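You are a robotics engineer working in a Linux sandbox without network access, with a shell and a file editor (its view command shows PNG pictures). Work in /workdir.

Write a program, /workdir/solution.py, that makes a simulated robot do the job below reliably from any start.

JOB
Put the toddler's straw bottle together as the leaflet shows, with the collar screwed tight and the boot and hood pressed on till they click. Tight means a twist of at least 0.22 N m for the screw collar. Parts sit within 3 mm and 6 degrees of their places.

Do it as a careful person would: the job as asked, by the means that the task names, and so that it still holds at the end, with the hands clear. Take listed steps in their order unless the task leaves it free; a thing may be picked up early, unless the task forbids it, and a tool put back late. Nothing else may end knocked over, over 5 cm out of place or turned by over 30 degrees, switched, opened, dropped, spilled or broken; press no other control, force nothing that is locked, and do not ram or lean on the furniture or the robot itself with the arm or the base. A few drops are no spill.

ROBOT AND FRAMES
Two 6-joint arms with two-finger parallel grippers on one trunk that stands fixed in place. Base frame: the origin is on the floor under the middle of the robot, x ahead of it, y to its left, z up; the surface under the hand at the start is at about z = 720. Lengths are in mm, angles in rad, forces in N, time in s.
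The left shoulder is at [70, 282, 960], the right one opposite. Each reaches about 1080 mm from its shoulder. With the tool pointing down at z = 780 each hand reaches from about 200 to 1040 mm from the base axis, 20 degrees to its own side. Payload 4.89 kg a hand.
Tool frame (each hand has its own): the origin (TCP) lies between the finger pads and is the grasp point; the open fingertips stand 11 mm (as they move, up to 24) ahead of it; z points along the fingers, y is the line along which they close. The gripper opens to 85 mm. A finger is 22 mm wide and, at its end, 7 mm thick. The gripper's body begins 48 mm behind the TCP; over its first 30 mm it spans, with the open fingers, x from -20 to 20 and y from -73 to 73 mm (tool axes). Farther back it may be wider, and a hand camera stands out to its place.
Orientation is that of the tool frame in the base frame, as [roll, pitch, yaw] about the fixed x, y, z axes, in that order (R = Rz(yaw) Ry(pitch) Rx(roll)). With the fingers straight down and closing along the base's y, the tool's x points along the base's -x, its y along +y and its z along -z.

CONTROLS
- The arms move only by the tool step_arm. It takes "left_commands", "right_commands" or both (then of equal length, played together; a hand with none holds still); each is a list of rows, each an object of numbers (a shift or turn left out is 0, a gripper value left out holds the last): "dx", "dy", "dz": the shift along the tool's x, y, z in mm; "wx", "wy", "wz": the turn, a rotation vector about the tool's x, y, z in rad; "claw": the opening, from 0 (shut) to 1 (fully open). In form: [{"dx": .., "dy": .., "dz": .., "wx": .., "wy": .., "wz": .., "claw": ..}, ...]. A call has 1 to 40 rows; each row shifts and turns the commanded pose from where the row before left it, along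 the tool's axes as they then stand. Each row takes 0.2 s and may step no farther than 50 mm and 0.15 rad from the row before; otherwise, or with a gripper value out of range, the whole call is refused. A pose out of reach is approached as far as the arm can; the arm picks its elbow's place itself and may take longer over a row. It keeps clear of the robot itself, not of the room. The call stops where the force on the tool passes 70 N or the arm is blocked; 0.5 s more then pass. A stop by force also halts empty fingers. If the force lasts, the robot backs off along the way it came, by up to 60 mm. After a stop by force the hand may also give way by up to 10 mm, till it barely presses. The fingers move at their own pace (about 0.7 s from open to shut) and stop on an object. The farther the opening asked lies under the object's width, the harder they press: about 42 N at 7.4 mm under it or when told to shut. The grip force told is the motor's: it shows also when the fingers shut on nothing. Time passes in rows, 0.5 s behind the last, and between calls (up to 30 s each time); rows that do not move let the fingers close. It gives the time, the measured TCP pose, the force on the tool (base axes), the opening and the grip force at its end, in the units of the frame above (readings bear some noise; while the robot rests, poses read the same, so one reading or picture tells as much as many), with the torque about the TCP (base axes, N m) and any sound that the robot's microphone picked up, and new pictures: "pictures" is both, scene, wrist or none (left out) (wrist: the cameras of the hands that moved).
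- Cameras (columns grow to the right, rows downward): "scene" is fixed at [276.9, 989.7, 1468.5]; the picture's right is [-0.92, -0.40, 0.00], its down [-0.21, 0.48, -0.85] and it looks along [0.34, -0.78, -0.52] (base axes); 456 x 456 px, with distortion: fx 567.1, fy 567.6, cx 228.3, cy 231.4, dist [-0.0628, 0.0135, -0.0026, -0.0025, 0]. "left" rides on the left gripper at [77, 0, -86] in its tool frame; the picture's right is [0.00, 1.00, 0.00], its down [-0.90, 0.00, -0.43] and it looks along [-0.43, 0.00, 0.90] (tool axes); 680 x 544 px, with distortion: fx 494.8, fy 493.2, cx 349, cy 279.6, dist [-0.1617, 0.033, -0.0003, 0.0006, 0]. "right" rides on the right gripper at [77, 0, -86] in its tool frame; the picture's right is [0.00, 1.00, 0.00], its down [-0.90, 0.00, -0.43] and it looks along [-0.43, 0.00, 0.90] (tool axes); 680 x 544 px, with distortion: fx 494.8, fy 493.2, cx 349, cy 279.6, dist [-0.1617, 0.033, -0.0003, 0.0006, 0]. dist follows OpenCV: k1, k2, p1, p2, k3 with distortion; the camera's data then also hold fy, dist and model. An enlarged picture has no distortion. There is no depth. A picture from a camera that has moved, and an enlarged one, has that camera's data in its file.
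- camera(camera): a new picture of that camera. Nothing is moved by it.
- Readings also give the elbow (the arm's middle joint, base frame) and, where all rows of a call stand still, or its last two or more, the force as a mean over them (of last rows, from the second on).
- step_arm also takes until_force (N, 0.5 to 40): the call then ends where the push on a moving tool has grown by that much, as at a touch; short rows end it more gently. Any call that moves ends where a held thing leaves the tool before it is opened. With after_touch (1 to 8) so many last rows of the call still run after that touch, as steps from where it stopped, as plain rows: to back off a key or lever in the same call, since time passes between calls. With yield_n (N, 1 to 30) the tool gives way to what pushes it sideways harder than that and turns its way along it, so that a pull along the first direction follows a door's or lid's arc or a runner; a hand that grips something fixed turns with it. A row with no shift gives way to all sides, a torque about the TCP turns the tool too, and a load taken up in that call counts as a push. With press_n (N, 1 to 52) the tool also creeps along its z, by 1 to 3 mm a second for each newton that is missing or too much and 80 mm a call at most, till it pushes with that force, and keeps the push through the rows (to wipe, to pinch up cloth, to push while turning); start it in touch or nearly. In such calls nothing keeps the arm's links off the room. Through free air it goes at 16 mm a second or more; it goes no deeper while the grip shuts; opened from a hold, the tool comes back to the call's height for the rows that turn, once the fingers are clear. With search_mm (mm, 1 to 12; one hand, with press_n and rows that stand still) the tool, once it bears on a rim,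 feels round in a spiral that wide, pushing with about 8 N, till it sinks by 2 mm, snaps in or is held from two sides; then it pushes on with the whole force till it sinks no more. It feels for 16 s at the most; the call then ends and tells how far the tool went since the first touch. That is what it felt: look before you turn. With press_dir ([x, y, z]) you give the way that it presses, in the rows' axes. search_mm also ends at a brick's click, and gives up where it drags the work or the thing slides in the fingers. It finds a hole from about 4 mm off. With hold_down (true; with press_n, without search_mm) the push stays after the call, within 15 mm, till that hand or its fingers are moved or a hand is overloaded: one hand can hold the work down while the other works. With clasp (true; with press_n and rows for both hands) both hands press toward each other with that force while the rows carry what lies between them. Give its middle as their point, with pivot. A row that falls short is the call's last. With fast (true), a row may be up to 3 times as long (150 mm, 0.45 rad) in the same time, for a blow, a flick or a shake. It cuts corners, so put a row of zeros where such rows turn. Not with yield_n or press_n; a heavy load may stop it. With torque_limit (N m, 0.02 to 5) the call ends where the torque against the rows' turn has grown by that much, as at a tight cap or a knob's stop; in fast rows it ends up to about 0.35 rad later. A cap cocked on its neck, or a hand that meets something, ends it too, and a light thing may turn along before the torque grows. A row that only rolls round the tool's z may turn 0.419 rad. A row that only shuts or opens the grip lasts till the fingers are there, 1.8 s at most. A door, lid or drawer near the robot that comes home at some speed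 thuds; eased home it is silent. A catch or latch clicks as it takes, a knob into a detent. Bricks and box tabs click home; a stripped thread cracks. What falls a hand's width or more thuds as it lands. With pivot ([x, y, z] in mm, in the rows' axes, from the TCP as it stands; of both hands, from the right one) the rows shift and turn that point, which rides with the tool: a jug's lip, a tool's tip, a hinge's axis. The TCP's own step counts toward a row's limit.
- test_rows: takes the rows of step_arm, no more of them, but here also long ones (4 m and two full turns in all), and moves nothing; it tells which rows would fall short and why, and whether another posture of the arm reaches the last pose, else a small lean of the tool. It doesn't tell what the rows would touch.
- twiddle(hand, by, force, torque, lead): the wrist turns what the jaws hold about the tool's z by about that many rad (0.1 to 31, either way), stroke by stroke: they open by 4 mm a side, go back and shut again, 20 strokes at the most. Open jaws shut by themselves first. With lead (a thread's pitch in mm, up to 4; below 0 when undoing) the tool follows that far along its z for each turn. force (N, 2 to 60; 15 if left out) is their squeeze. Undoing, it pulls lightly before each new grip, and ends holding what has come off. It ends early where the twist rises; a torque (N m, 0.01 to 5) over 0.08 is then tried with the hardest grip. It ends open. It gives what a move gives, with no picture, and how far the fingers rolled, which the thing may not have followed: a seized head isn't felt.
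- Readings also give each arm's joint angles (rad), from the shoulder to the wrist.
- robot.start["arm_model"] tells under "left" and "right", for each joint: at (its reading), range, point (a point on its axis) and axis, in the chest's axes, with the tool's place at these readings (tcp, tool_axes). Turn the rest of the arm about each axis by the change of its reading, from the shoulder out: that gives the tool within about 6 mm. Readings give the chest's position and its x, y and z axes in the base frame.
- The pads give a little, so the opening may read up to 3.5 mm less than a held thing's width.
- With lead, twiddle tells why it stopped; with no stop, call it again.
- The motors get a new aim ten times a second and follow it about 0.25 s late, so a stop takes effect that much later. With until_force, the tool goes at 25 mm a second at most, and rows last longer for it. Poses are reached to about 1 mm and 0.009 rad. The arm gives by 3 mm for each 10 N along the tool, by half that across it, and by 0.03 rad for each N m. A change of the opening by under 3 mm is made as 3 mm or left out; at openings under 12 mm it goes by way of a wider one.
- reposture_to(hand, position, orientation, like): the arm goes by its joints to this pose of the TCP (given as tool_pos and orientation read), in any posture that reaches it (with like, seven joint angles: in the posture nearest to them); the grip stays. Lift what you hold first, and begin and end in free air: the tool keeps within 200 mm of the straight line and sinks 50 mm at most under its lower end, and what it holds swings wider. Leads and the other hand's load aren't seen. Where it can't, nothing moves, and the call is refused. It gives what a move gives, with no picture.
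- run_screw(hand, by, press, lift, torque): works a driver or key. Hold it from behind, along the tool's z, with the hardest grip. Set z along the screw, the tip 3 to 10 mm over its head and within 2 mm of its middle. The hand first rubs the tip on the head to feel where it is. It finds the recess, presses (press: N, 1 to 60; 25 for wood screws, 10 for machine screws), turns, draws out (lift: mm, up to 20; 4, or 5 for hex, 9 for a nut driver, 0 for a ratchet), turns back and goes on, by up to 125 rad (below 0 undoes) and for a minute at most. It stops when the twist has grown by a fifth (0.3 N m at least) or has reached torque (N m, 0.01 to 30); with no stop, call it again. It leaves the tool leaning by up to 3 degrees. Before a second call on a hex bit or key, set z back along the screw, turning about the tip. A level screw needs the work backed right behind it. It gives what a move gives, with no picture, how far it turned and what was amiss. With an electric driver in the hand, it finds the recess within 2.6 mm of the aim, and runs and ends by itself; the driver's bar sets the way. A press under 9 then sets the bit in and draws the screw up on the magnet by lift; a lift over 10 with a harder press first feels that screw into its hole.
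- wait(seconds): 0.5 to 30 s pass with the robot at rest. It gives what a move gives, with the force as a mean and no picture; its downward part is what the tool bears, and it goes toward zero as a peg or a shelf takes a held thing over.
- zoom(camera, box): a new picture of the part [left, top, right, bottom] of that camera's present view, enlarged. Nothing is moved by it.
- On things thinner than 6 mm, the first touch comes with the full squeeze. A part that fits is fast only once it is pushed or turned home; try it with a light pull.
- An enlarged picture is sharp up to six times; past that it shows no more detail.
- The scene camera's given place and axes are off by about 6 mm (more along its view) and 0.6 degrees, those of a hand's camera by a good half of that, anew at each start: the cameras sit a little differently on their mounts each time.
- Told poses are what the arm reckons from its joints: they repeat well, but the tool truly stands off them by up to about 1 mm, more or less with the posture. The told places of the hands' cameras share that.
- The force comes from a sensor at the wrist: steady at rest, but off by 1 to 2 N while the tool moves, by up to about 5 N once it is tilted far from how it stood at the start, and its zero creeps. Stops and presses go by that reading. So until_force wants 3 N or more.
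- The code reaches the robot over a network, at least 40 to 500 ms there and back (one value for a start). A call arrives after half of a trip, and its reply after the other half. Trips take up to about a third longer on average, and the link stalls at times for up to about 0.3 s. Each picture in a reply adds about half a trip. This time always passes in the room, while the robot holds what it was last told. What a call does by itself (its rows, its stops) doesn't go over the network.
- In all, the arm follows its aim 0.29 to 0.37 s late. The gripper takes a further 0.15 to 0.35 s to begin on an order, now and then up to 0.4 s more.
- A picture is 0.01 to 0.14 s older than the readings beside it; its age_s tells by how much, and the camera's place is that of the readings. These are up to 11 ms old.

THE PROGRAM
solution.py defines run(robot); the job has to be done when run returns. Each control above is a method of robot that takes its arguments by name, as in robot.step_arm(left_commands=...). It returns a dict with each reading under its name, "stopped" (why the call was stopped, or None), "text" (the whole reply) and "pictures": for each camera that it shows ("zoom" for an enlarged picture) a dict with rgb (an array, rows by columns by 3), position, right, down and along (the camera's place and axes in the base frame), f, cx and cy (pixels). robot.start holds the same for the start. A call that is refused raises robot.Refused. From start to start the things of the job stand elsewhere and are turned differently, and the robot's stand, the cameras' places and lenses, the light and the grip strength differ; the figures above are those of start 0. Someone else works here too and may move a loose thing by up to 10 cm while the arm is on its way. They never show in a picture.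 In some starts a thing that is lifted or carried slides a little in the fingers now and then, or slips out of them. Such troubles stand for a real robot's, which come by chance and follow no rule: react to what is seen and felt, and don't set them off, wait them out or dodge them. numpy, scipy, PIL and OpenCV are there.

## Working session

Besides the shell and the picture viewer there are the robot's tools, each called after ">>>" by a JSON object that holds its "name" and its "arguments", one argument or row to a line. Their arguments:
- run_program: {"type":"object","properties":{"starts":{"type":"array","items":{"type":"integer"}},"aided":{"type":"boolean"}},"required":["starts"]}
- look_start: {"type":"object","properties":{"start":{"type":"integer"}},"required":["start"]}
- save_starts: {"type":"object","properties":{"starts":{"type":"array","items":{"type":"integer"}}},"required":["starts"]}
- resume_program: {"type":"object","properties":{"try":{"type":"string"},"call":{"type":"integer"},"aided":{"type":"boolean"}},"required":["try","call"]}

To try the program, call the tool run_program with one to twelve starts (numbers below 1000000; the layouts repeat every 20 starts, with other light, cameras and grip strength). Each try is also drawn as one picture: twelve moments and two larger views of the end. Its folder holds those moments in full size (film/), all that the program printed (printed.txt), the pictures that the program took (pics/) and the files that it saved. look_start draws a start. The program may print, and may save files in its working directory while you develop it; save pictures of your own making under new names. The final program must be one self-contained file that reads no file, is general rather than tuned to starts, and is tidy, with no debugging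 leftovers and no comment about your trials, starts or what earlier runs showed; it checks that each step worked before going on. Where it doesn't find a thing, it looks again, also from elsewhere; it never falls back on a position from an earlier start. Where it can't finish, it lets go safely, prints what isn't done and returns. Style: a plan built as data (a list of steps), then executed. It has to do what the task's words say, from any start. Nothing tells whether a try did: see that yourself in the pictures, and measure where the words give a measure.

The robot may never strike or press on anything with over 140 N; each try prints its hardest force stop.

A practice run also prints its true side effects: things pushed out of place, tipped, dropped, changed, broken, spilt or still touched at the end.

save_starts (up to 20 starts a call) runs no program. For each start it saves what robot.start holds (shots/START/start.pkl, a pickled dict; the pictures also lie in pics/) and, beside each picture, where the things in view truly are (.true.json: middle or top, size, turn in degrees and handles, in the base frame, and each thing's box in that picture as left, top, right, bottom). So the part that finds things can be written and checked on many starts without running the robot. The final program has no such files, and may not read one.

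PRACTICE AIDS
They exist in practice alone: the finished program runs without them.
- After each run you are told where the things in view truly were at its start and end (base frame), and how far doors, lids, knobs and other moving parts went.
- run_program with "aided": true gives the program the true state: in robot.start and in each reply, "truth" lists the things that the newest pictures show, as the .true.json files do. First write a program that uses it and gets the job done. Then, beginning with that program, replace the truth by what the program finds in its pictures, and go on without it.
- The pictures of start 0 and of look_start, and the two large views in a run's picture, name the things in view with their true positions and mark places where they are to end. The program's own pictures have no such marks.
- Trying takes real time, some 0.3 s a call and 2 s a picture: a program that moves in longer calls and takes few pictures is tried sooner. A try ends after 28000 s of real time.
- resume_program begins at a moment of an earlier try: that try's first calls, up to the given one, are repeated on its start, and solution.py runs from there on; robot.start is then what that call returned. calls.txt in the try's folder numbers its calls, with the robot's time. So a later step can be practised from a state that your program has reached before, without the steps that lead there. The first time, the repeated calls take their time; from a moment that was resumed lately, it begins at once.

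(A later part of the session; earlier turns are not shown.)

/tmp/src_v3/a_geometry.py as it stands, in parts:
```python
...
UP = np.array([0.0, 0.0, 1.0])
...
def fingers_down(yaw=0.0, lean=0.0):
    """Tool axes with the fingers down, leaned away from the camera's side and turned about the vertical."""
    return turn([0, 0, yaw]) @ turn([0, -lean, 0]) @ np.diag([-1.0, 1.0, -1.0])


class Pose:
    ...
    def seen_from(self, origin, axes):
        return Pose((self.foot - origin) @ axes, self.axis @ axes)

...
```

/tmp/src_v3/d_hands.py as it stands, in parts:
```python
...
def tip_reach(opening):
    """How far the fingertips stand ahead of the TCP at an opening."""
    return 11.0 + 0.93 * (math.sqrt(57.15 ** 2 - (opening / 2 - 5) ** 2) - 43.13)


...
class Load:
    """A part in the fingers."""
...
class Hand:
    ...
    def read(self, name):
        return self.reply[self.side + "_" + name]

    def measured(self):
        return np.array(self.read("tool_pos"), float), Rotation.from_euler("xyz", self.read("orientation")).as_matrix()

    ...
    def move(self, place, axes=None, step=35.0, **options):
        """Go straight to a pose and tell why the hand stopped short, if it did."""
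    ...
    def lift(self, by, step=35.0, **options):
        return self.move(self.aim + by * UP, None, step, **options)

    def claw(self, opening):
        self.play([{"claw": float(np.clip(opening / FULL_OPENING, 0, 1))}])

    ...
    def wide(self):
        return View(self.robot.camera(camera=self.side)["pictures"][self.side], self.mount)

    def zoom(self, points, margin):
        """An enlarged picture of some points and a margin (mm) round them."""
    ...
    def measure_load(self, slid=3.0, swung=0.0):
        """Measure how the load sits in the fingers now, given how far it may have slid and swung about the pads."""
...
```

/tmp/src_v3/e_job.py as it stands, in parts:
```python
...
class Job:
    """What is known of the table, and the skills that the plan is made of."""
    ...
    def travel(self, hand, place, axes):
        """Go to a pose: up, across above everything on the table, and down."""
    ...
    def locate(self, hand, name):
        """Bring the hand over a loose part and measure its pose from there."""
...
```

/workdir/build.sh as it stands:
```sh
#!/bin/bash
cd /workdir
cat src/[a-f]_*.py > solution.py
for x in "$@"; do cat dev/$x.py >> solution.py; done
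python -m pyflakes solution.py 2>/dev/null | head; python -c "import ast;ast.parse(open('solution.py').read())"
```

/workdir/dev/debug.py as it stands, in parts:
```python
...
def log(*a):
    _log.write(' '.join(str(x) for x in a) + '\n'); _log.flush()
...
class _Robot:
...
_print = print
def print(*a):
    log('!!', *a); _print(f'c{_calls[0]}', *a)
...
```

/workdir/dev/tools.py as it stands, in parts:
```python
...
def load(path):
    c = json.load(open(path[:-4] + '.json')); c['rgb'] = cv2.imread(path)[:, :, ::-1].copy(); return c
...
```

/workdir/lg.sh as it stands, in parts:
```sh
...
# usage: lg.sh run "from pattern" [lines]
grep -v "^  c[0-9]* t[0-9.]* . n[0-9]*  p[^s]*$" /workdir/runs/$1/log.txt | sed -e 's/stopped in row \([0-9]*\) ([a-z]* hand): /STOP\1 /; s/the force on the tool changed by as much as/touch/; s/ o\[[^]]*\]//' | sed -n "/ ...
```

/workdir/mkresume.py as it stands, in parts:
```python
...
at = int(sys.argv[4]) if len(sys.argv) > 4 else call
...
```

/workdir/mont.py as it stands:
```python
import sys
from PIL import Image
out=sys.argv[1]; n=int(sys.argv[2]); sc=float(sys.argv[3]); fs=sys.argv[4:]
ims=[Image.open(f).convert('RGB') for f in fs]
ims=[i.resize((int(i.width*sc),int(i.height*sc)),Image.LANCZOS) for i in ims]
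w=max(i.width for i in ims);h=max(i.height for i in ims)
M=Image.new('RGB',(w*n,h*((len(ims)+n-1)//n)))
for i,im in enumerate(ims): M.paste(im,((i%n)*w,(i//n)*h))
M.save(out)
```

```bash
cd /workdir; sed -n '/== put the neck ring/,/== put the disc/p' runs/049_start125/log.txt | sed -e 's/stopped in row \([0-9]*\) ([a-z]* hand): /STOP\1 /; s/the force on the tool changed by as much as/touch/' | cut -c1-210; python mont.py pics/m.png 3 0.6 runs/048_start125/pics/{165,171,190,196,201}_zoom.png runs/048_start125/pics/205_left.png
```

```text
== put the neck ring on (call 135)
  c136 t226.0 l n1  p[694.5, 56.1, 927.4] o[-3.13  0.   -1.66] F[0.3, -0.4, -0.5] Mz-0.01 w72.0  
  c137 t227.2 l n1  p[694.3, 55.9, 929.7] o[-3.13  0.   -1.66] F[0.5, 0.1, -0.4] Mz-0.02 w72.0  
  c138 t230.5 l n11  p[739.7, 222.2, 930.2] o[3.14 0.01 3.14] F[0.0, -0.5, 0.3] Mz0.0 w72.0  
  c139 t232.4 l n4  p[742.6, 221.7, 813.0] o[ 3.14  0.01 -3.14] F[0.8, -0.2, 0.4] Mz0.02 w72.0  
  #24 c140 meas ring [741.01 221.35 732.94] dtop [-0.63 -0.52  0.12] ax [-1.44 -0.87] sup 0.99 fill 1.00
  c141 t235.1 l n1  p[742.4, 221.7, 813.0] o[ 3.14  0.01 -3.14] F[0.2, -0.2, 0.3] Mz0.02 w16.3  
  c142 t236.9 l n4  p[741.8, 221.5, 929.8] o[ 3.14  0.01 -3.14] F[0.9, -0.4, -0.3] Mz-0.02 w16.3  
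  c143 t240.3 l n12  p[763.4, 221.2, 930.2] o[3.13 0.   1.57] F[0.1, 0.3, -0.2] Mz0.0 w16.3  
  c144 t242.4 l n5  p[764.9, 221.3, 788.3] o[3.13 0.   1.57] F[0.1, -0.1, 0.5] Mz0.02 w16.3  
  c145 t244.5 l n4 {'until_force': 5} p[762.9, 221.9, 760.7] o[3.13 0.   1.57] F[0.5, -0.2, 0.1] Mz0.01 w16.3  
  c146 t247.2 l n7 {'until_force': 3} p[763.3, 221.8, 756.4] o[3.13 0.   1.57] F[0.5, -0.3, 0.6] Mz0.02 w16.3 STOP7 touch w 
  c147 t248.8 l n1  p[763.4, 221.9, 756.5] o[3.13 0.   1.57] F[0.6, 0.2, 0.3] Mz0.0 w6.7  
  c148 t250.7 l n4  p[762.9, 221.8, 762.0] o[3.13 0.   1.57] F[0.3, 0.2, -0.2] Mz-0.01 w6.7  
  c149 t252.5 l n4  p[762.7, 221.7, 807.2] o[3.13 0.   1.57] F[0.5, -0.3, -0.6] Mz-0.02 w6.7  
  c150 t254.4 l n4  p[761.5, 220.8, 930.7] o[ 3.14 -0.    1.57] F[0.7, -0.4, -0.5] Mz-0.01 w6.7  
  c151 t256.6 l n6  p[718.8, 30.9, 928.4] o[ 3.13 -0.    1.57] F[0.8, -0.2, -0.1] Mz0.02 w6.7  
  #25 c152 held ring [696.73  31.04 905.12] ax [-1.31 -5.08] in tool [  0.47 -22.18  23.09] [-4.09 12.8 ] foot 1.00 sup 1.00 fill 1.00
  #26 c153 meas bottle [695.44  55.02 720.97] dtop [-0.57 -0.01 -0.09] ax [-1.54 -2.27] sup 0.98 fill 0.44
  c154 t259.6 l n1  p[716.9, 54.4, 928.8] o[3.12 0.   1.57] F[0.2, -0.4, -0.4] Mz0.0 w6.7  
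  c155 t262.2 l n4 {'until_force': 4} p[717.1, 54.2, 889.2] o[3.12 0.   1.57] F[0.5, -0.3, -0.2] Mz0.01 w6.7  
  #27 c156 held ring [695.24  54.68 866.12] ax [-11.24  -1.96] in tool [  0.45 -22.17  23.03] [-4.83 10.86] foot 1.00 sup 1.00 fill 0.99
  #28 c157 meas bottle [695.27  54.99 721.04] dtop [-0.02  0.23  0.07] ax [-0.38 -0.32] sup 0.99 fill 0.11
  c158 t265.2 l n3 {'until_force': 4} p[717.5, 55.1, 881.5] o[3.12 0.   1.57] F[0.5, -0.1, 0.3] Mz0.02 w6.7  
  c159 t266.9 l n4 {'until_force': 3.5} p[717.6, 55.1, 879.5] o[3.12 0.   1.57] F[-0.2, 0.1, 1.2] Mz0.0 w6.7 STOP4 touch w 
  c160 t268.2 l n1  p[717.1, 54.2, 880.5] o[3.12 0.   1.57] F[0.3, -0.3, -0.4] Mz0.0 w6.7  
  c161 t270.3 l n1  p[717.1, 54.2, 880.6] o[3.12 0.   1.57] F[0.4, -0.3, -0.1] Mz0.0 w14.1  
  c162 t272.2 l n4  p[716.8, 54.1, 925.1] o[3.12 0.   1.57] F[0.2, -0.8, -0.8] Mz-0.02 w14.1  
  c163 t274.0 l n1  p[716.9, 54.1, 925.1] o[3.12 0.   1.57] F[0.3, -0.8, -0.6] Mz-0.02 w60.8  
  c164 t275.3 l n1  p[716.7, 54.4, 929.6] o[3.12 0.   1.57] F[0.5, -0.2, -0.7] Mz-0.01 w60.8  
  c165 t276.9 l n2  p[694.5, 35.2, 929.8] o[ 3.13 -0.25  1.57] F[0.6, 0.4, 0.3] Mz0.04 w60.8  
  c166 t278.2 l n1  p[694.7, 35.0, 924.8] o[ 3.13 -0.26  1.57] F[0.6, 0.0, 0.2] Mz0.04 w60.8  
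  #29 drop seated 0.98 [695.97  55.17 836.7 ] askew 0.91 [696.42  55.86 843.61] [ 0.16 -0.04  0.99]
  c168 t283.5 l n1  p[694.6, 35.1, 924.8] o[ 3.13 -0.26  1.57] F[0.6, -0.1, 0.4] Mz0.05 w72.0  
  c169 t284.7 l n1  p[694.2, 35.2, 929.8] o[ 3.13 -0.26  1.57] F[0.4, -0.4, 0.2] Mz0.02 w72.0  
  c170 t286.2 l n2  p[694.4, 52.4, 930.1] o[ 3.13 -0.    1.57] F[0.1, 0.1, -0.2] Mz0.0 w72.0  
  c171 t287.5 l n1  p[694.9, 52.5, 927.1] o[ 3.13 -0.    1.57] F[0.1, -0.1, 0.4] Mz0.0 w72.0  
  #30 c172 insp ring [696.37  55.79 721.33] dtop [0.92 0.64 0.36] ax [-1.74 -3.64] sup 0.92 fill 0.92
== put the disc in (call 172)
```

View /workdir/pics/m.png

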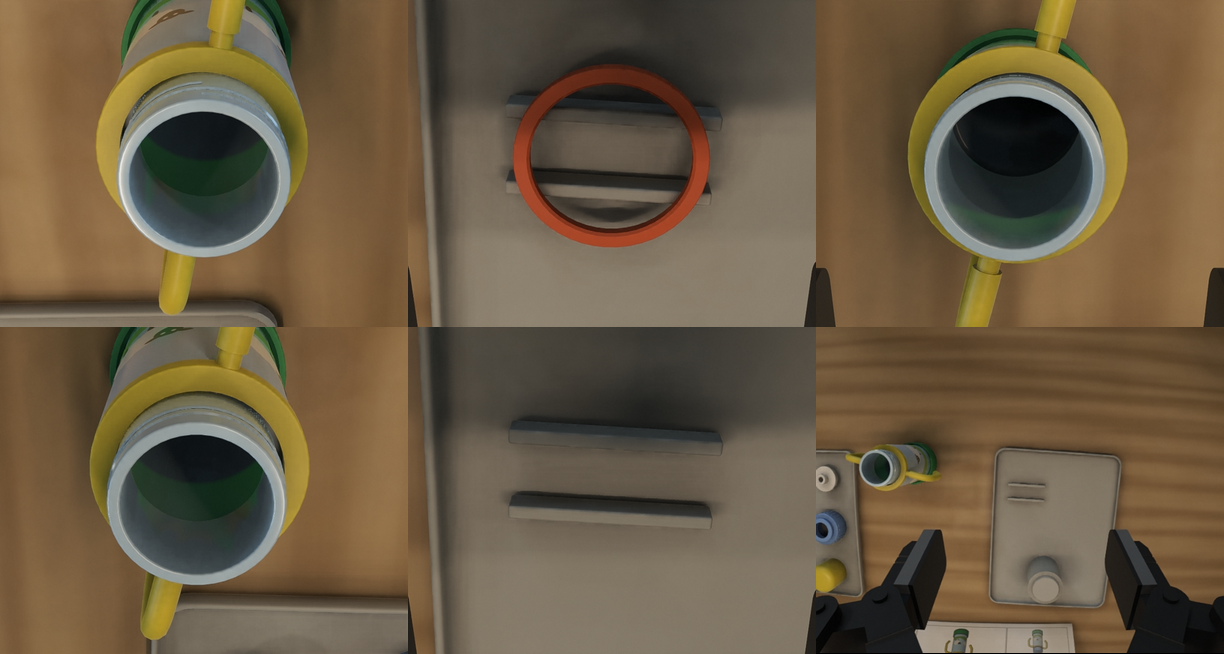

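```bash
cd /workdir; cat > solution.py <<'EOF'
def run(robot):
    print(robot.start["text"][:1500])
    for k in ("stopped", "heard", "left_gripper_width", "left_gripper_force", "left_tool_pos"):
        print(k, robot.start.get(k))
    for _ in range(3):
        r = robot.camera(camera="scene")
        r = robot.camera(camera="left")
EOF
```

```text
(no output)
```

>>> {"name": "resume_program", "arguments": {
  "try": "048_start125",
  "call": 151
}}

```text
start 125: the program ran to its end; ended at 261 s after 6 calls; force stops 0; side effects: none; picture: runs/050_start125/film.png
truly, at the start (base frame, mm): bottle boot middle [694.0, 55.0, 733.0], turned 82.0 degrees; handle ring middle [868.0, 248.0, 760.0], turned -94.0 degrees; neck ring middle [741.0, 221.0, 734.0], turned -4.0 degrees; straw disc middle [717.0, -99.0, 736.0], turned -3.0 degrees; valve straw middle [873.0, -196.0, 795.0], turned -3.0 degrees; drinking spout middle [713.0, -189.0, 745.0], turned -3.0 degrees; toddler bottle middle [748.0, 316.0, 789.0], turned -94.0 degrees; screw collar middle [797.0, -103.0, 740.0], turned -3.0 degrees; spout hood middle [879.0, -111.0, 745.0], turned -3.0 degrees; straw bottle tray middle [804.0, 262.0, 756.0], turned -94.0 degrees; lid parts tray middle [795.0, -148.0, 742.0], turned -93.0 degrees
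truly, at the end (base frame, mm): bottle boot middle [695.0, 54.0, 733.0], turned 82.0 degrees; handle ring middle [696.0, 55.0, 803.0], turned -105.0 degrees; neck ring middle [187.0, 75.0, 48.0], turned -134.0 degrees; straw disc middle [717.0, -99.0, 736.0], turned -3.0 degrees; valve straw middle [873.0, -196.0, 795.0], turned -3.0 degrees; drinking spout middle [713.0, -189.0, 745.0], turned -3.0 degrees; toddler bottle middle [695.0, 54.0, 790.0], turned -94.0 degrees; screw collar middle [797.0, -103.0, 740.0], turned -3.0 degrees; spout hood middle [879.0, -111.0, 745.0], turned -3.0 degrees; lid parts tray middle [795.0, -148.0, 742.0], turned -93.0 degrees; straw bottle tray middle [804.0, 262.0, 756.0], turned -94.0 degrees; straw bottle leaflet middle [1062.0, 87.0, 853.0], turned -90.0 degrees
time_s: 257.8
left_tool_pos: [717.5, 29.5, 929.8]
left_orientation: [3.136, 0.012, 1.571]
left_ft_force: [0.4, 0.1, -0.2]
left_moment: [-0.01, 0.07, 0.01]
left_gripper_width: 0.0
left_gripper_force: 38.1
left_joint angles: [0.356, 0.702, 0.0, 1.162, 1.874, 1.562, -1.213]
left_elbow: [315.0, 317.2, 1283.9]
right_tool_pos: [430.4, -379.6, 1059.6]
right_orientation: [-3.14, -0.002, 3.141]
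right_ft_force: [0.0, -0.6, -0.4]
right_moment: [0.08, 0.0, -0.01]
right_gripper_width: 85.1
right_gripper_force: 0.0
right_joint angles: [-0.258, -0.335, 0.0, 2.058, 1.723, 1.573, -0.258]
right_elbow: [-73.0, -378.0, 1361.1]
left joints allow a turn about the tool's z of: [1.745, -4.189]
chest position: [-0.1, -0.0, 959.9]
chest axes: [[1.0, -0.0001, -0.0001], [0.0001, 1.0, 0.0001], [0.0001, -0.0001, 1.0]]
stopped None
heard None
left_gripper_width 0.0
left_gripper_force 38.1
left_tool_pos [717.5, 29.5, 929.8]
```

>>> {"name": "resume_program", "arguments": {
  "try": "048_start125",
  "call": 150
}}

```text
start 125: the program ran to its end; ended at 259 s after 6 calls; force stops 0; side effects: sippy seal is still touched; picture: runs/051_start125/film.png
truly, at the start (base frame, mm): bottle boot middle [694.0, 55.0, 733.0], turned 82.0 degrees; handle ring middle [868.0, 248.0, 760.0], turned -94.0 degrees; neck ring middle [741.0, 221.0, 734.0], turned -4.0 degrees; straw disc middle [717.0, -99.0, 736.0], turned -3.0 degrees; valve straw middle [873.0, -196.0, 795.0], turned -3.0 degrees; drinking spout middle [713.0, -189.0, 745.0], turned -3.0 degrees; toddler bottle middle [748.0, 316.0, 789.0], turned -94.0 degrees; screw collar middle [797.0, -103.0, 740.0], turned -3.0 degrees; spout hood middle [879.0, -111.0, 745.0], turned -3.0 degrees; straw bottle tray middle [804.0, 262.0, 756.0], turned -94.0 degrees; lid parts tray middle [795.0, -148.0, 742.0], turned -93.0 degrees
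truly, at the end (base frame, mm): bottle boot middle [695.0, 54.0, 733.0], turned 82.0 degrees; handle ring middle [696.0, 55.0, 803.0], turned -105.0 degrees; neck ring middle [741.0, 221.0, 908.0], turned -3.0 degrees; straw disc middle [717.0, -99.0, 736.0], turned -3.0 degrees; valve straw middle [873.0, -196.0, 795.0], turned -3.0 degrees; drinking spout middle [713.0, -189.0, 745.0], turned -3.0 degrees; toddler bottle middle [695.0, 54.0, 790.0], turned -94.0 degrees; screw collar middle [797.0, -103.0, 740.0], turned -3.0 degrees; spout hood middle [879.0, -111.0, 745.0], turned -3.0 degrees; straw bottle tray middle [804.0, 262.0, 756.0], turned -94.0 degrees; straw bottle leaflet middle [1062.0, 87.0, 853.0], turned -90.0 degrees; lid parts tray middle [795.0, -148.0, 742.0], turned -93.0 degrees
time_s: 255.5
left_tool_pos: [763.6, 221.4, 930.0]
left_orientation: [3.141, 0.005, 1.571]
left_ft_force: [0.5, 0.1, -0.2]
left_moment: [-0.03, 0.06, 0.0]
left_gripper_width: 6.4
left_gripper_force: 45.2
left_joint angles: [0.089, 0.627, 0.0, 1.29, 1.916, 1.566, -1.482]
left_elbow: [307.0, 391.2, 1303.9]
right_tool_pos: [430.3, -379.5, 1059.6]
right_orientation: [-3.14, -0.002, 3.141]
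right_ft_force: [0.3, 0.0, -0.1]
right_moment: [0.01, 0.04, -0.01]
right_gripper_width: 85.1
right_gripper_force: 0.0
right_joint angles: [-0.258, -0.335, 0.0, 2.058, 1.723, 1.573, -0.258]
right_elbow: [-73.0, -378.0, 1361.1]
left joints allow a turn about the tool's z of: [1.571, -4.538]
chest position: [-0.1, 0.1, 959.9]
chest axes: [[1.0, 0.0, 0.0], [0.0, 1.0, 0.0], [0.0, 0.0, 1.0]]
stopped None
heard None
left_gripper_width 6.4
left_gripper_force 45.2
left_tool_pos [763.6, 221.4, 930.0]
```

```bash
cd /workdir; ls runs/050_start125/pics runs/051_start125/pics runs/050_start125/film| tr '\n' ' '
```

```text
runs/050_start125/film: 00_0s.png 01_17s.png 02_41s.png 03_58s.png 04_77s.png 05_102s.png 06_120s.png 07_152s.png 08_181s.png 09_215s.png 10_258s.png 11_261s.png  runs/050_start125/pics: 186_scene.json 186_scene.png 187_left.json 187_left.png 188_scene.json 188_scene.png 189_left.json 189_left.png 190_scene.json 190_scene.png 191_left.json 191_left.png  runs/051_start125/pics: 185_scene.json 185_scene.png 186_left.json 186_left.png 187_scene.json 187_scene.png 188_left.json 188_left.png 189_scene.json 189_scene.png 190_left.json 190_left.png 
```

```bash
cd /workdir; python mont.py pics/m.png 2 0.9 runs/051_start125/pics/186_left.png runs/050_start125/pics/187_left.png runs/050_start125/pics/186_scene.png runs/050_start125/pics/188_scene.png
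```

```text
(no output)
```

View /workdir/pics/m.png

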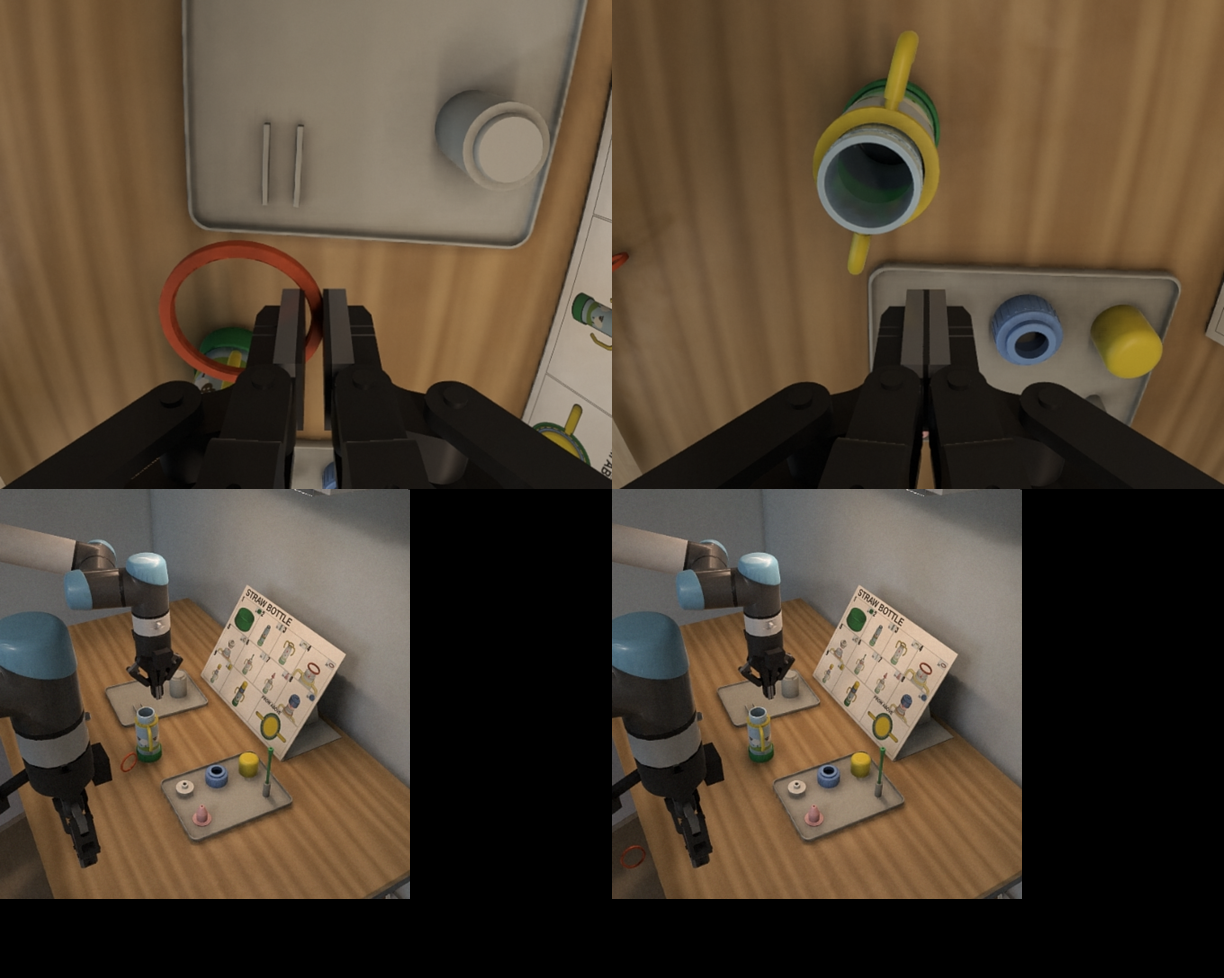

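```bash
cd /workdir; for r in 027_start40 027_start45 027_start57; do echo $r; grep -B7 -A6 "slipped out" runs/$r/log.txt | sed -e 's/stopped in row \([0-9]*\) ([a-z]* hand): /STOP\1 /; s/the force on the tool changed by as much as/touch/; s/ o\[[^]]*\]//' | cut -c1-180; done; cat /tmp/slides.py; python /tmp/slides.py 04
```

```text
027_start40
  #10 c69 meas bottle [699.95 306.71 724.37] dtop [ 0.16 -0.26  0.27] ax [ 1.1  -1.54] sup 0.96 fill 0.85
  c70 t83.2 l n1  p[699.1, 307.4, 930.7] F[-0.4, -0.5, 0.5] Mz0.0 w53.1  
  c71 t84.2 l n1  p[700.3, 307.5, 903.9] F[-0.3, -0.2, 0.1] Mz0.0 w53.1  
  c72 t87.0 l n7 {'until_force': 5} p[700.4, 307.4, 852.7] F[-0.5, 0.2, 0.6] Mz-0.01 w53.1  
  c73 t88.5 l n1  p[700.5, 307.4, 852.8] F[-0.4, -0.1, 0.9] Mz-0.01 w40.8  
  c74 t90.1 l n4  p[700.2, 307.5, 858.6] F[-0.3, -0.1, -0.7] Mz0.0 w40.8  
  c75 t91.4 l n4  p[700.1, 307.3, 903.8] F[-0.2, 0.0, -0.2] Mz0.0 w31.2 STOP4 the held thing left the tool; the commanded p 
!! Trouble with the step 'stand the bottle in the boot': the bottle slipped out of the fingers.
  c76 t93.2 l n5  p[699.6, 307.7, 963.8] F[0.1, -0.2, -0.2] Mz-0.01 w31.2  
  c77 t94.8 l n1  p[699.7, 307.7, 963.8] F[0.0, -0.3, -0.7] Mz-0.01 w74.4  
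  c78 t95.7 l n1  p[699.8, 307.3, 931.3] F[-0.3, -0.4, 0.3] Mz0.0 w74.4  
  #11 c79 meas bottle [698.76 308.06 724.3 ] dtop [-1.17  1.35 -0.07] ax [ 1.26 -1.54] sup 0.96 fill 0.85
  c80 t97.4 l n1  p[699.9, 307.5, 931.0] F[-0.3, -0.1, 0.2] Mz0.0 w53.7  
  c81 t98.4 l n1  p[699.1, 309.3, 904.0] F[0.3, -0.5, 0.3] Mz-0.01 w53.7  
027_start45
  #10 c69 meas bottle [747.01 315.97 723.5 ] dtop [-0.08 -0.51  0.02] ax [ 0.98 -0.85] sup 0.94 fill 0.92
  c70 t92.3 l n1  p[746.7, 316.1, 930.2] F[0.3, 0.8, 0.5] Mz0.01 w53.2  
  c71 t93.3 l n1  p[747.4, 316.0, 903.3] F[0.4, 0.4, 0.1] Mz0.01 w53.2  
  c72 t96.2 l n7 {'until_force': 5} p[747.4, 316.1, 851.6] F[1.1, 0.3, 0.9] Mz0.02 w53.2  
  c73 t97.7 l n1  p[747.4, 316.1, 851.9] F[0.9, 0.7, 1.4] Mz0.02 w40.8  
  c74 t99.3 l n4  p[747.2, 316.1, 857.7] F[0.5, 0.8, -0.5] Mz0.0 w40.8  
  c75 t100.8 l n4  p[747.1, 316.1, 902.2] F[-0.1, 0.4, -0.8] Mz-0.01 w31.2 STOP4 the held thing left the tool; the commanded p 
!! Trouble with the step 'stand the bottle in the boot': the bottle slipped out of the fingers.
  c76 t102.7 l n5  p[746.8, 316.3, 962.0] F[1.5, -0.3, -0.3] Mz0.01 w31.2  
  c77 t105.0 l n1  p[746.8, 316.2, 962.1] F[1.4, -0.2, -0.4] Mz0.01 w74.8  
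  c78 t106.0 l n1  p[747.1, 315.9, 929.9] F[0.8, 0.0, -0.3] Mz0.02 w74.8  
  #11 c79 meas bottle [746.99 315.98 723.47] dtop [-0.04  0.08 -0.02] ax [ 0.84 -0.32] sup 0.95 fill 0.93
  c80 t108.2 l n1  p[747.0, 316.0, 929.7] F[0.7, 0.3, 0.3] Mz0.02 w53.6  
  c81 t109.4 l n1  p[747.3, 315.9, 902.9] F[1.1, 0.7, 0.5] Mz0.0 w53.6  
027_start57
  #19 c96 meas bottle [709.   252.65 724.55] dtop [ 0.33 -0.31  0.26] ax [ 0.01 -0.41] sup 0.97 fill 0.41
  c97 t143.8 l n1  p[708.0, 252.1, 930.9] F[1.2, -0.4, 0.8] Mz0.02 w53.3  
  c98 t145.0 l n1  p[709.1, 251.9, 904.2] F[0.6, -0.4, 0.4] Mz0.0 w53.3  
  c99 t148.1 l n7 {'until_force': 5} p[709.0, 251.9, 852.9] F[0.4, -0.2, 0.2] Mz0.01 w53.3  
  c100 t149.9 l n1  p[709.0, 251.9, 852.9] F[0.2, -0.4, 1.0] Mz0.0 w40.8  
  c101 t151.7 l n4  p[708.9, 252.0, 858.5] F[0.7, -0.3, 0.1] Mz-0.02 w40.8  
  c102 t153.6 l n4  p[708.8, 252.0, 903.1] F[0.4, -0.4, 0.1] Mz-0.02 w31.2 STOP4 the held thing left the tool; the commanded p 
!! Trouble with the step 'stand the bottle in the boot': the bottle slipped out of the fingers.
  c103 t155.7 l n5  p[708.3, 252.4, 963.2] F[-0.3, -0.6, -0.1] Mz0.0 w31.2  
  c104 t158.2 l n1  p[708.4, 252.4, 963.4] F[0.3, -0.6, -0.1] Mz0.01 w74.4  
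  c105 t159.4 l n1  p[709.1, 251.9, 930.5] F[0.9, -0.4, 1.1] Mz0.0 w74.4  
  #20 c106 meas bottle [709.15 252.66 724.57] dtop [ 0.15 -0.02  0.02] ax [-0.02 -0.59] sup 0.96 fill 0.42
  c107 t161.6 l n1  p[708.9, 251.9, 930.3] F[0.9, -0.3, 1.0] Mz0.0 w53.5  
  c108 t162.8 l n1  p[709.0, 252.0, 903.5] F[0.5, -0.7, 1.0] Mz-0.01 w53.5  
import re,glob,sys,numpy as np
np.set_printoptions(suppress=True, linewidth=220, precision=1)
for f in sorted(sum([glob.glob(f'runs/{a}*/log.txt') for a in sys.argv[1:]],[])):
    last=None; out=[]
    for l in open(f):
        if l.startswith('==') or l.startswith('!!'): last=None
        m=re.match(r'\s+#(\d+) c\d+ held (\S+) .*in tool \[(.*?)\] \[(.*?)\]',l)
        if m:
            v=np.array(m[3].split()+m[4].split(),float)
            if last is not None and (np.abs(v-last)[:3].max()>0.8 or np.abs(v-last)[3:].max()>25): out.append(f'#{m[1]} {m[2]} {v-last}')
            last=v
    if out: print(f.split('/')[1], len(out), '; '.join(out[:4]))
047_start41 1 #11 bottle [  2.9   0.1   1.9 -25.3  -0.7]
```

```bash
cd /workdir; cat > solution.py <<'EOF'
import numpy as np
from scipy.spatial.transform import Rotation
def run(robot):
    R = Rotation.from_euler("xyz", robot.start["left_orientation"]).as_matrix()
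    d = (np.array([717.5, 29.5, 929.8]) - robot.start["left_tool_pos"]) @ R / 6
    box = [130, 230, 430, 470]
    robot.zoom(camera="left", box=box)
    for k in range(6):
        r = robot.step_arm(left_commands=[dict(dx=d[0], dy=d[1], dz=d[2])])
        print(r["time_s"], r["left_tool_pos"], r["left_gripper_width"], r["left_gripper_force"], r["stopped"], r.get("heard"))
        robot.zoom(camera="left", box=box)
    for k in range(4):
        s = -1 if k % 2 == 0 else 1
        r = robot.step_arm(left_commands=[dict(dx=s*d[0], dy=s*d[1], dz=s*d[2])] * 6)
        print(r["time_s"], r["left_tool_pos"], r["left_gripper_width"], r["left_gripper_force"], r["stopped"], r.get("heard"))
    robot.zoom(camera="left", box=box)
EOF
```

```text
(no output)
```

>>> {"name": "resume_program", "arguments": {
  "try": "048_start125",
  "call": 150
}}

```text
start 125: the program ran to its end; ended at 277 s after 18 calls; force stops 0; side effects: sippy seal is still touched; picture: runs/052_start125/film.png
truly, at the start (base frame, mm): bottle boot middle [694.0, 55.0, 733.0], turned 82.0 degrees; handle ring middle [868.0, 248.0, 760.0], turned -94.0 degrees; neck ring middle [741.0, 221.0, 734.0], turned -4.0 degrees; straw disc middle [717.0, -99.0, 736.0], turned -3.0 degrees; valve straw middle [873.0, -196.0, 795.0], turned -3.0 degrees; drinking spout middle [713.0, -189.0, 745.0], turned -3.0 degrees; toddler bottle middle [748.0, 316.0, 789.0], turned -94.0 degrees; screw collar middle [797.0, -103.0, 740.0], turned -3.0 degrees; spout hood middle [879.0, -111.0, 745.0], turned -3.0 degrees; straw bottle tray middle [804.0, 262.0, 756.0], turned -94.0 degrees; lid parts tray middle [795.0, -148.0, 742.0], turned -93.0 degrees
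truly, at the end (base frame, mm): bottle boot middle [695.0, 54.0, 733.0], turned 82.0 degrees; handle ring middle [696.0, 55.0, 803.0], turned -105.0 degrees; neck ring middle [694.0, 29.0, 907.0], turned -2.0 degrees; straw disc middle [717.0, -99.0, 736.0], turned -3.0 degrees; valve straw middle [873.0, -196.0, 795.0], turned -3.0 degrees; drinking spout middle [713.0, -189.0, 745.0], turned -3.0 degrees; toddler bottle middle [695.0, 54.0, 790.0], turned -94.0 degrees; screw collar middle [797.0, -103.0, 740.0], turned -3.0 degrees; spout hood middle [879.0, -111.0, 745.0], turned -3.0 degrees; lid parts tray middle [795.0, -148.0, 742.0], turned -93.0 degrees; straw bottle tray middle [804.0, 262.0, 756.0], turned -94.0 degrees; straw bottle leaflet middle [1062.0, 87.0, 853.0], turned -90.0 degrees
257.4 [755.3, 189.3, 930.2] 6.4 46.0 None None
259.2 [747.9, 157.6, 930.1] 6.4 45.8 None None
261.0 [740.4, 125.2, 929.1] 6.4 45.7 None None
262.9 [731.9, 93.6, 929.0] 6.4 46.2 None None
264.7 [724.5, 61.0, 928.8] 6.4 46.1 None None
266.5 [716.6, 29.2, 929.0] 6.4 46.2 None None
269.3 [763.5, 221.1, 929.5] 6.4 45.8 None None
271.5 [716.4, 29.0, 928.9] 6.4 46.3 None None
273.8 [763.5, 221.6, 930.6] 6.4 45.8 None None
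276.0 [716.8, 29.4, 928.8] 6.4 46.0 None None
```

```bash
cd /workdir; python mont.py pics/m.png 4 0.45 runs/052_start125/pics/*_zoom.png
```

```text
(no output)
```

View /workdir/pics/m.png

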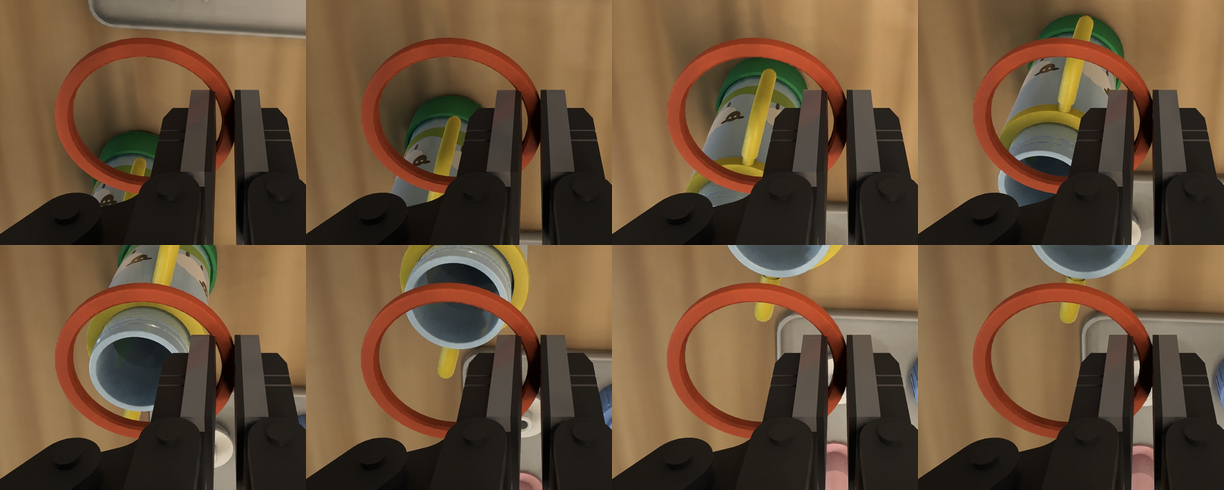

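```bash
cd /workdir; cat > solution.py <<'EOF'
import numpy as np
from scipy.spatial.transform import Rotation
def run(robot):
    rng = np.random.default_rng(1)
    r = robot.start
    for k in range(150):
        R = Rotation.from_euler("xyz", r["left_orientation"]).as_matrix()
        goal = np.array([717.5, 29.5, 929.8] if k % 2 == 0 else [763.6, 221.4, 930]) + rng.uniform(-5, 5, 3)
        d = (goal - r["left_tool_pos"]) @ R / 6
        r = robot.step_arm(left_commands=[dict(dx=d[0], dy=d[1], dz=d[2])] * 6)
        if r["left_gripper_width"] < 4 or r["stopped"]:
            print("lost", k, r["time_s"], r["left_tool_pos"], r["left_gripper_width"], r["stopped"], r.get("heard")); break
    print(k, r["left_gripper_width"], r["left_gripper_force"])
    robot.zoom(camera="left", box=[130, 230, 430, 470])
EOF
```

```text
(no output)
```

>>> {"name": "resume_program", "arguments": {
  "try": "048_start125",
  "call": 150
}}

```text
start 125: the program ran to its end; ended at 272 s after 8 calls; force stops 0; side effects: sippy seal is still touched; picture: runs/053_start125/film.png
truly, at the start (base frame, mm): bottle boot middle [694.0, 55.0, 733.0], turned 82.0 degrees; handle ring middle [868.0, 248.0, 760.0], turned -94.0 degrees; neck ring middle [741.0, 221.0, 734.0], turned -4.0 degrees; straw disc middle [717.0, -99.0, 736.0], turned -3.0 degrees; valve straw middle [873.0, -196.0, 795.0], turned -3.0 degrees; drinking spout middle [713.0, -189.0, 745.0], turned -3.0 degrees; toddler bottle middle [748.0, 316.0, 789.0], turned -94.0 degrees; screw collar middle [797.0, -103.0, 740.0], turned -3.0 degrees; spout hood middle [879.0, -111.0, 745.0], turned -3.0 degrees; straw bottle tray middle [804.0, 262.0, 756.0], turned -94.0 degrees; lid parts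 tray middle [795.0, -148.0, 742.0], turned -93.0 degrees
truly, at the end (base frame, mm): bottle boot middle [695.0, 54.0, 733.0], turned 82.0 degrees; handle ring middle [696.0, 55.0, 803.0], turned -105.0 degrees; neck ring middle [694.0, 36.0, 898.0], turned -24.0 degrees; straw disc middle [717.0, -99.0, 736.0], turned -3.0 degrees; valve straw middle [873.0, -196.0, 795.0], turned -3.0 degrees; drinking spout middle [713.0, -189.0, 745.0], turned -3.0 degrees; toddler bottle middle [695.0, 54.0, 790.0], turned -94.0 degrees; screw collar middle [797.0, -103.0, 740.0], turned -3.0 degrees; spout hood middle [879.0, -111.0, 745.0], turned -3.0 degrees; lid parts tray middle [795.0, -148.0, 742.0], turned -93.0 degrees; straw bottle tray middle [804.0, 262.0, 756.0], turned -94.0 degrees; straw bottle leaflet middle [1062.0, 87.0, 853.0], turned -90.0 degrees
lost 6 271.3 [714.2, 27.2, 932.6] 2.9 None None
6 2.9 40.5
```

```bash
cd /workdir; cp runs/053_start125/pics/*_zoom.png pics/m.png
```

```text
(no output)
```

View /workdir/pics/m.png

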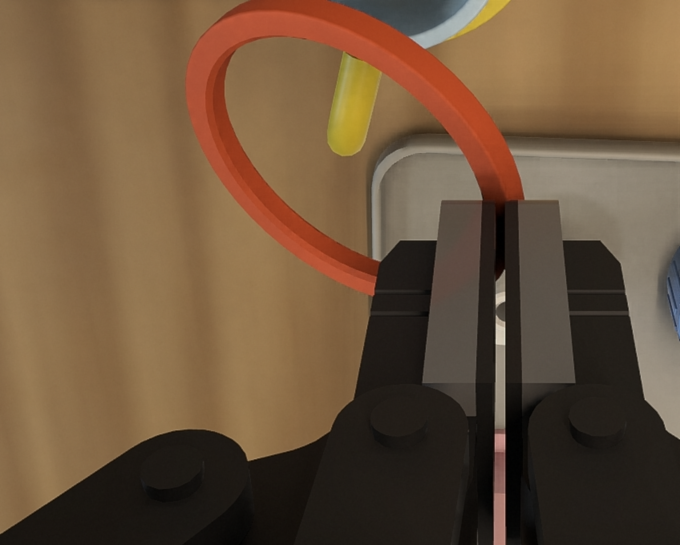

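```bash
cd /workdir; python mkresume.py 049_start125 135; cat > dev/x3.py <<'EOF'

ASK, DEEPER, YAW, COUNT = 0.0, 0.0, 1.57, 40
def run(robot):
    job = Job(_Robot(robot)); hand = job.hands["left"]
    rng = np.random.default_rng(2)
    pose = job.locate(hand, "ring")
    axes = fingers_down(YAW)
    place = pose.at(-DEEPER) + axes @ [0, 22.0, -tip_reach(6.5)]
    hand.claw(16); job.travel(hand, place + 31 * UP, axes)
    hand.move(place + 4 * UP, step=8, until_force=5); hand.move(place - 2.5 * UP, step=1, until_force=3)
    hand.claw(ASK)
    hand.load = Load("ring", pose.seen_from(*hand.measured()), pose, hand.opening, YAW)
    hand.lift(6, step=2); hand.lift(170)
    _print("grip", hand.opening, hand.read("gripper_force"))
    home = hand.aim.copy(); last = None
    for k in range(COUNT):
        try:
            hand.move(home + (k % 2 == 0) * np.array([-45, -190, 0]) + rng.uniform(-5, 5, 3))
        except Retry as e:
            _print("lost", k, hand.opening); hand.wide(); break
        f = hand.measure_load(3.0, 0.2)
        now = np.r_[hand.load.pose.foot, hand.load.pose.axis[:2] * 100]
        if last is None or np.abs(now - last).max() > 0.6 or k == COUNT - 1:
            _print(k, now, hand.opening, hand.read("gripper_force"), round(f.support, 2)); last = now
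EOF
./build.sh debug resume x3; sed -n 130,137p runs/048_start125/calls.txt
```

```text
(('boot', 0.0), ('bottle', 5), ('handles', 109.0)) 8
130 219.0 s step_arm
131 220.9 s step_arm
132 222.7 s step_arm
133 224.4 s step_arm
134 225.6 s step_arm
135 226.0 s zoom
136 227.5 s step_arm
137 228.8 s step_arm
```

>>> {"name": "resume_program", "arguments": {
  "try": "048_start125",
  "call": 135
}}

```text
start 125: the program ran to its end; ended at 375 s after 96 calls; force stops 0; side effects: sippy seal is still touched; picture: runs/054_start125/film.png
truly, at the start (base frame, mm): bottle boot middle [694.0, 55.0, 733.0], turned 82.0 degrees; handle ring middle [868.0, 248.0, 760.0], turned -94.0 degrees; neck ring middle [741.0, 221.0, 734.0], turned -4.0 degrees; straw disc middle [717.0, -99.0, 736.0], turned -3.0 degrees; valve straw middle [873.0, -196.0, 795.0], turned -3.0 degrees; drinking spout middle [713.0, -189.0, 745.0], turned -3.0 degrees; toddler bottle middle [748.0, 316.0, 789.0], turned -94.0 degrees; screw collar middle [797.0, -103.0, 740.0], turned -3.0 degrees; spout hood middle [879.0, -111.0, 745.0], turned -3.0 degrees; straw bottle tray middle [804.0, 262.0, 756.0], turned -94.0 degrees; lid parts tray middle [795.0, -148.0, 742.0], turned -93.0 degrees
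truly, at the end (base frame, mm): bottle boot middle [695.0, 54.0, 733.0], turned 82.0 degrees; handle ring middle [696.0, 55.0, 803.0], turned -105.0 degrees; neck ring middle [736.0, 227.0, 909.0], turned 0.0 degrees; straw disc middle [717.0, -99.0, 736.0], turned -3.0 degrees; valve straw middle [873.0, -196.0, 795.0], turned -3.0 degrees; drinking spout middle [713.0, -189.0, 745.0], turned -3.0 degrees; toddler bottle middle [695.0, 54.0, 790.0], turned -94.0 degrees; screw collar middle [797.0, -103.0, 740.0], turned -3.0 degrees; spout hood middle [879.0, -111.0, 745.0], turned -3.0 degrees; straw bottle tray middle [804.0, 262.0, 756.0], turned -94.0 degrees; straw bottle leaflet middle [1062.0, 87.0, 853.0], turned -90.0 degrees; lid parts tray middle [795.0, -148.0, 742.0], turned -93.0 degrees
grip 6.7 46.3
0 [  0.36 -22.37  22.69  -0.46   2.3 ] 6.4 45.5 1.0
7 [  0.1  -22.41  23.88  -0.37   0.49] 6.4 45.7 1.0
39 [  0.09 -22.43  23.89  -0.26   0.47] 6.4 45.3 1.0
```

```bash
cd /workdir; cat > /tmp/first.py <<'EOF'
import re,glob,sys,numpy as np, collections
np.set_printoptions(suppress=True, linewidth=220, precision=1)
D=collections.defaultdict(list)
for f in sorted(sum([glob.glob(f'runs/{a}*/log.txt') for a in sys.argv[1:]],[])):
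    first=True
    for l in open(f):
        if l.startswith('==') or l.startswith('!!'): first=True
        m=re.match(r'\s+#(\d+) c\d+ held (\S+) .*in tool \[(.*?)\] \[(.*?)\]',l)
        if m and first:
            D[m[2]].append((f.split('/')[1], np.array(m[3].split()+m[4].split(),float))); first=False
for k,v in D.items():
    A=np.array([a for _,a in v]); med=np.median(A,0)
    print(k,len(v),'median',med,'mad',np.median(abs(A-med),0))
    for n,a in v:
        if abs(a-med)[2]>1.2 or abs(a-med)[0]>1.8 or abs(a-med)[3:].max()>50: print('    ',n,a-med)
print(sorted(round(a[2],1) for _,a in D['ring']))
EOF
python /tmp/first.py 024 026 027 047 049
```

```text
bottle 33 median [  0.9   0.3 127.5  -3.4  -2.9] mad [0.4 0.5 0.2 2.4 4.7]
handles 33 median [ 0.4 -0.  18.8 -3.8 -2.1] mad [0.4 0.1 0.2 2.2 2.3]
     027_start43 [ 0.6  0.2 -1.5 -0.3 -2. ]
ring 33 median [  0.3 -22.1  23.4  -2.3  10.7] mad [0.2 0.3 0.3 2.6 4.2]
     026_start12 [ 0.1  0.6 -0.1 15.4 55.7]
     026_start7 [-0.5  0.3 -1.2 15.7 58.3]
     027_start43 [ -0.4   0.3   1.1  -9.9 -90.9]
     027_start44 [-0.   0.  -1.5 -4.5 34. ]
     027_start59 [-0.6  0.6 -1.3 -5.6  4.9]
disc 29 median [ 0.1 -0.  39.8 -1.8  1.6] mad [0.3 0.2 0.4 1.4 2.7]
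straw 31 median [ -0.3  -0.4 155.   -1.1   2.6] mad [0.6 0.5 0.4 2.6 3.6]
     047_start116 [ 0.2 -0.2  1.6 -2.   1.2]
     047_start41 [-1.   0.8  1.5  0.2 -3.7]
spout 28 median [ -0.1  -0.1  29.8 -16.7   1.2] mad [0.3 0.2 0.4 3.2 1.6]
     027_start49 [ 0.4 -0.2 -3.1 -0.4 -2.9]
     049_start125 [-0.7  0.1 -2.3  2.7 -0.7]
collar 29 median [ 0.1 -0.1 28.1  0.2  1.7] mad [0.3 0.2 0.2 2.3 2.1]
     027_start50 [-0.7  0.3 -1.9  5.2  4.1]
hood 26 median [-0.2 -0.1 33.2  5.3  0.8] mad [0.2 0.2 0.3 3.3 2.1]
     027_start57 [-0.1  0.2  1.3 -1.1 -2.3]
[np.float64(21.9), np.float64(22.1), np.float64(22.1), np.float64(22.3), np.float64(22.6), np.float64(22.8), np.float64(22.9), np.float64(23.0), np.float64(23.0), np.float64(23.1), np.float64(23.2), np.float64(23.2), np.float64(23.3), np.float64(23.3), np.float64(23.3), np.float64(23.4), np.float64(23.4), np.float64(23.5), np.float64(23.5), np.float64(23.5), np.float64(23.5), np.float64(23.6), np.float64(23.6), np.float64(23.6), np.float64(23.7), np.float64(23.7), np.float64(23.7), np.float64(23.8), np.float64(23.9), np.float64(24.0), np.float64(24.3), np.float64(24.4), np.float64(24.5)]
```

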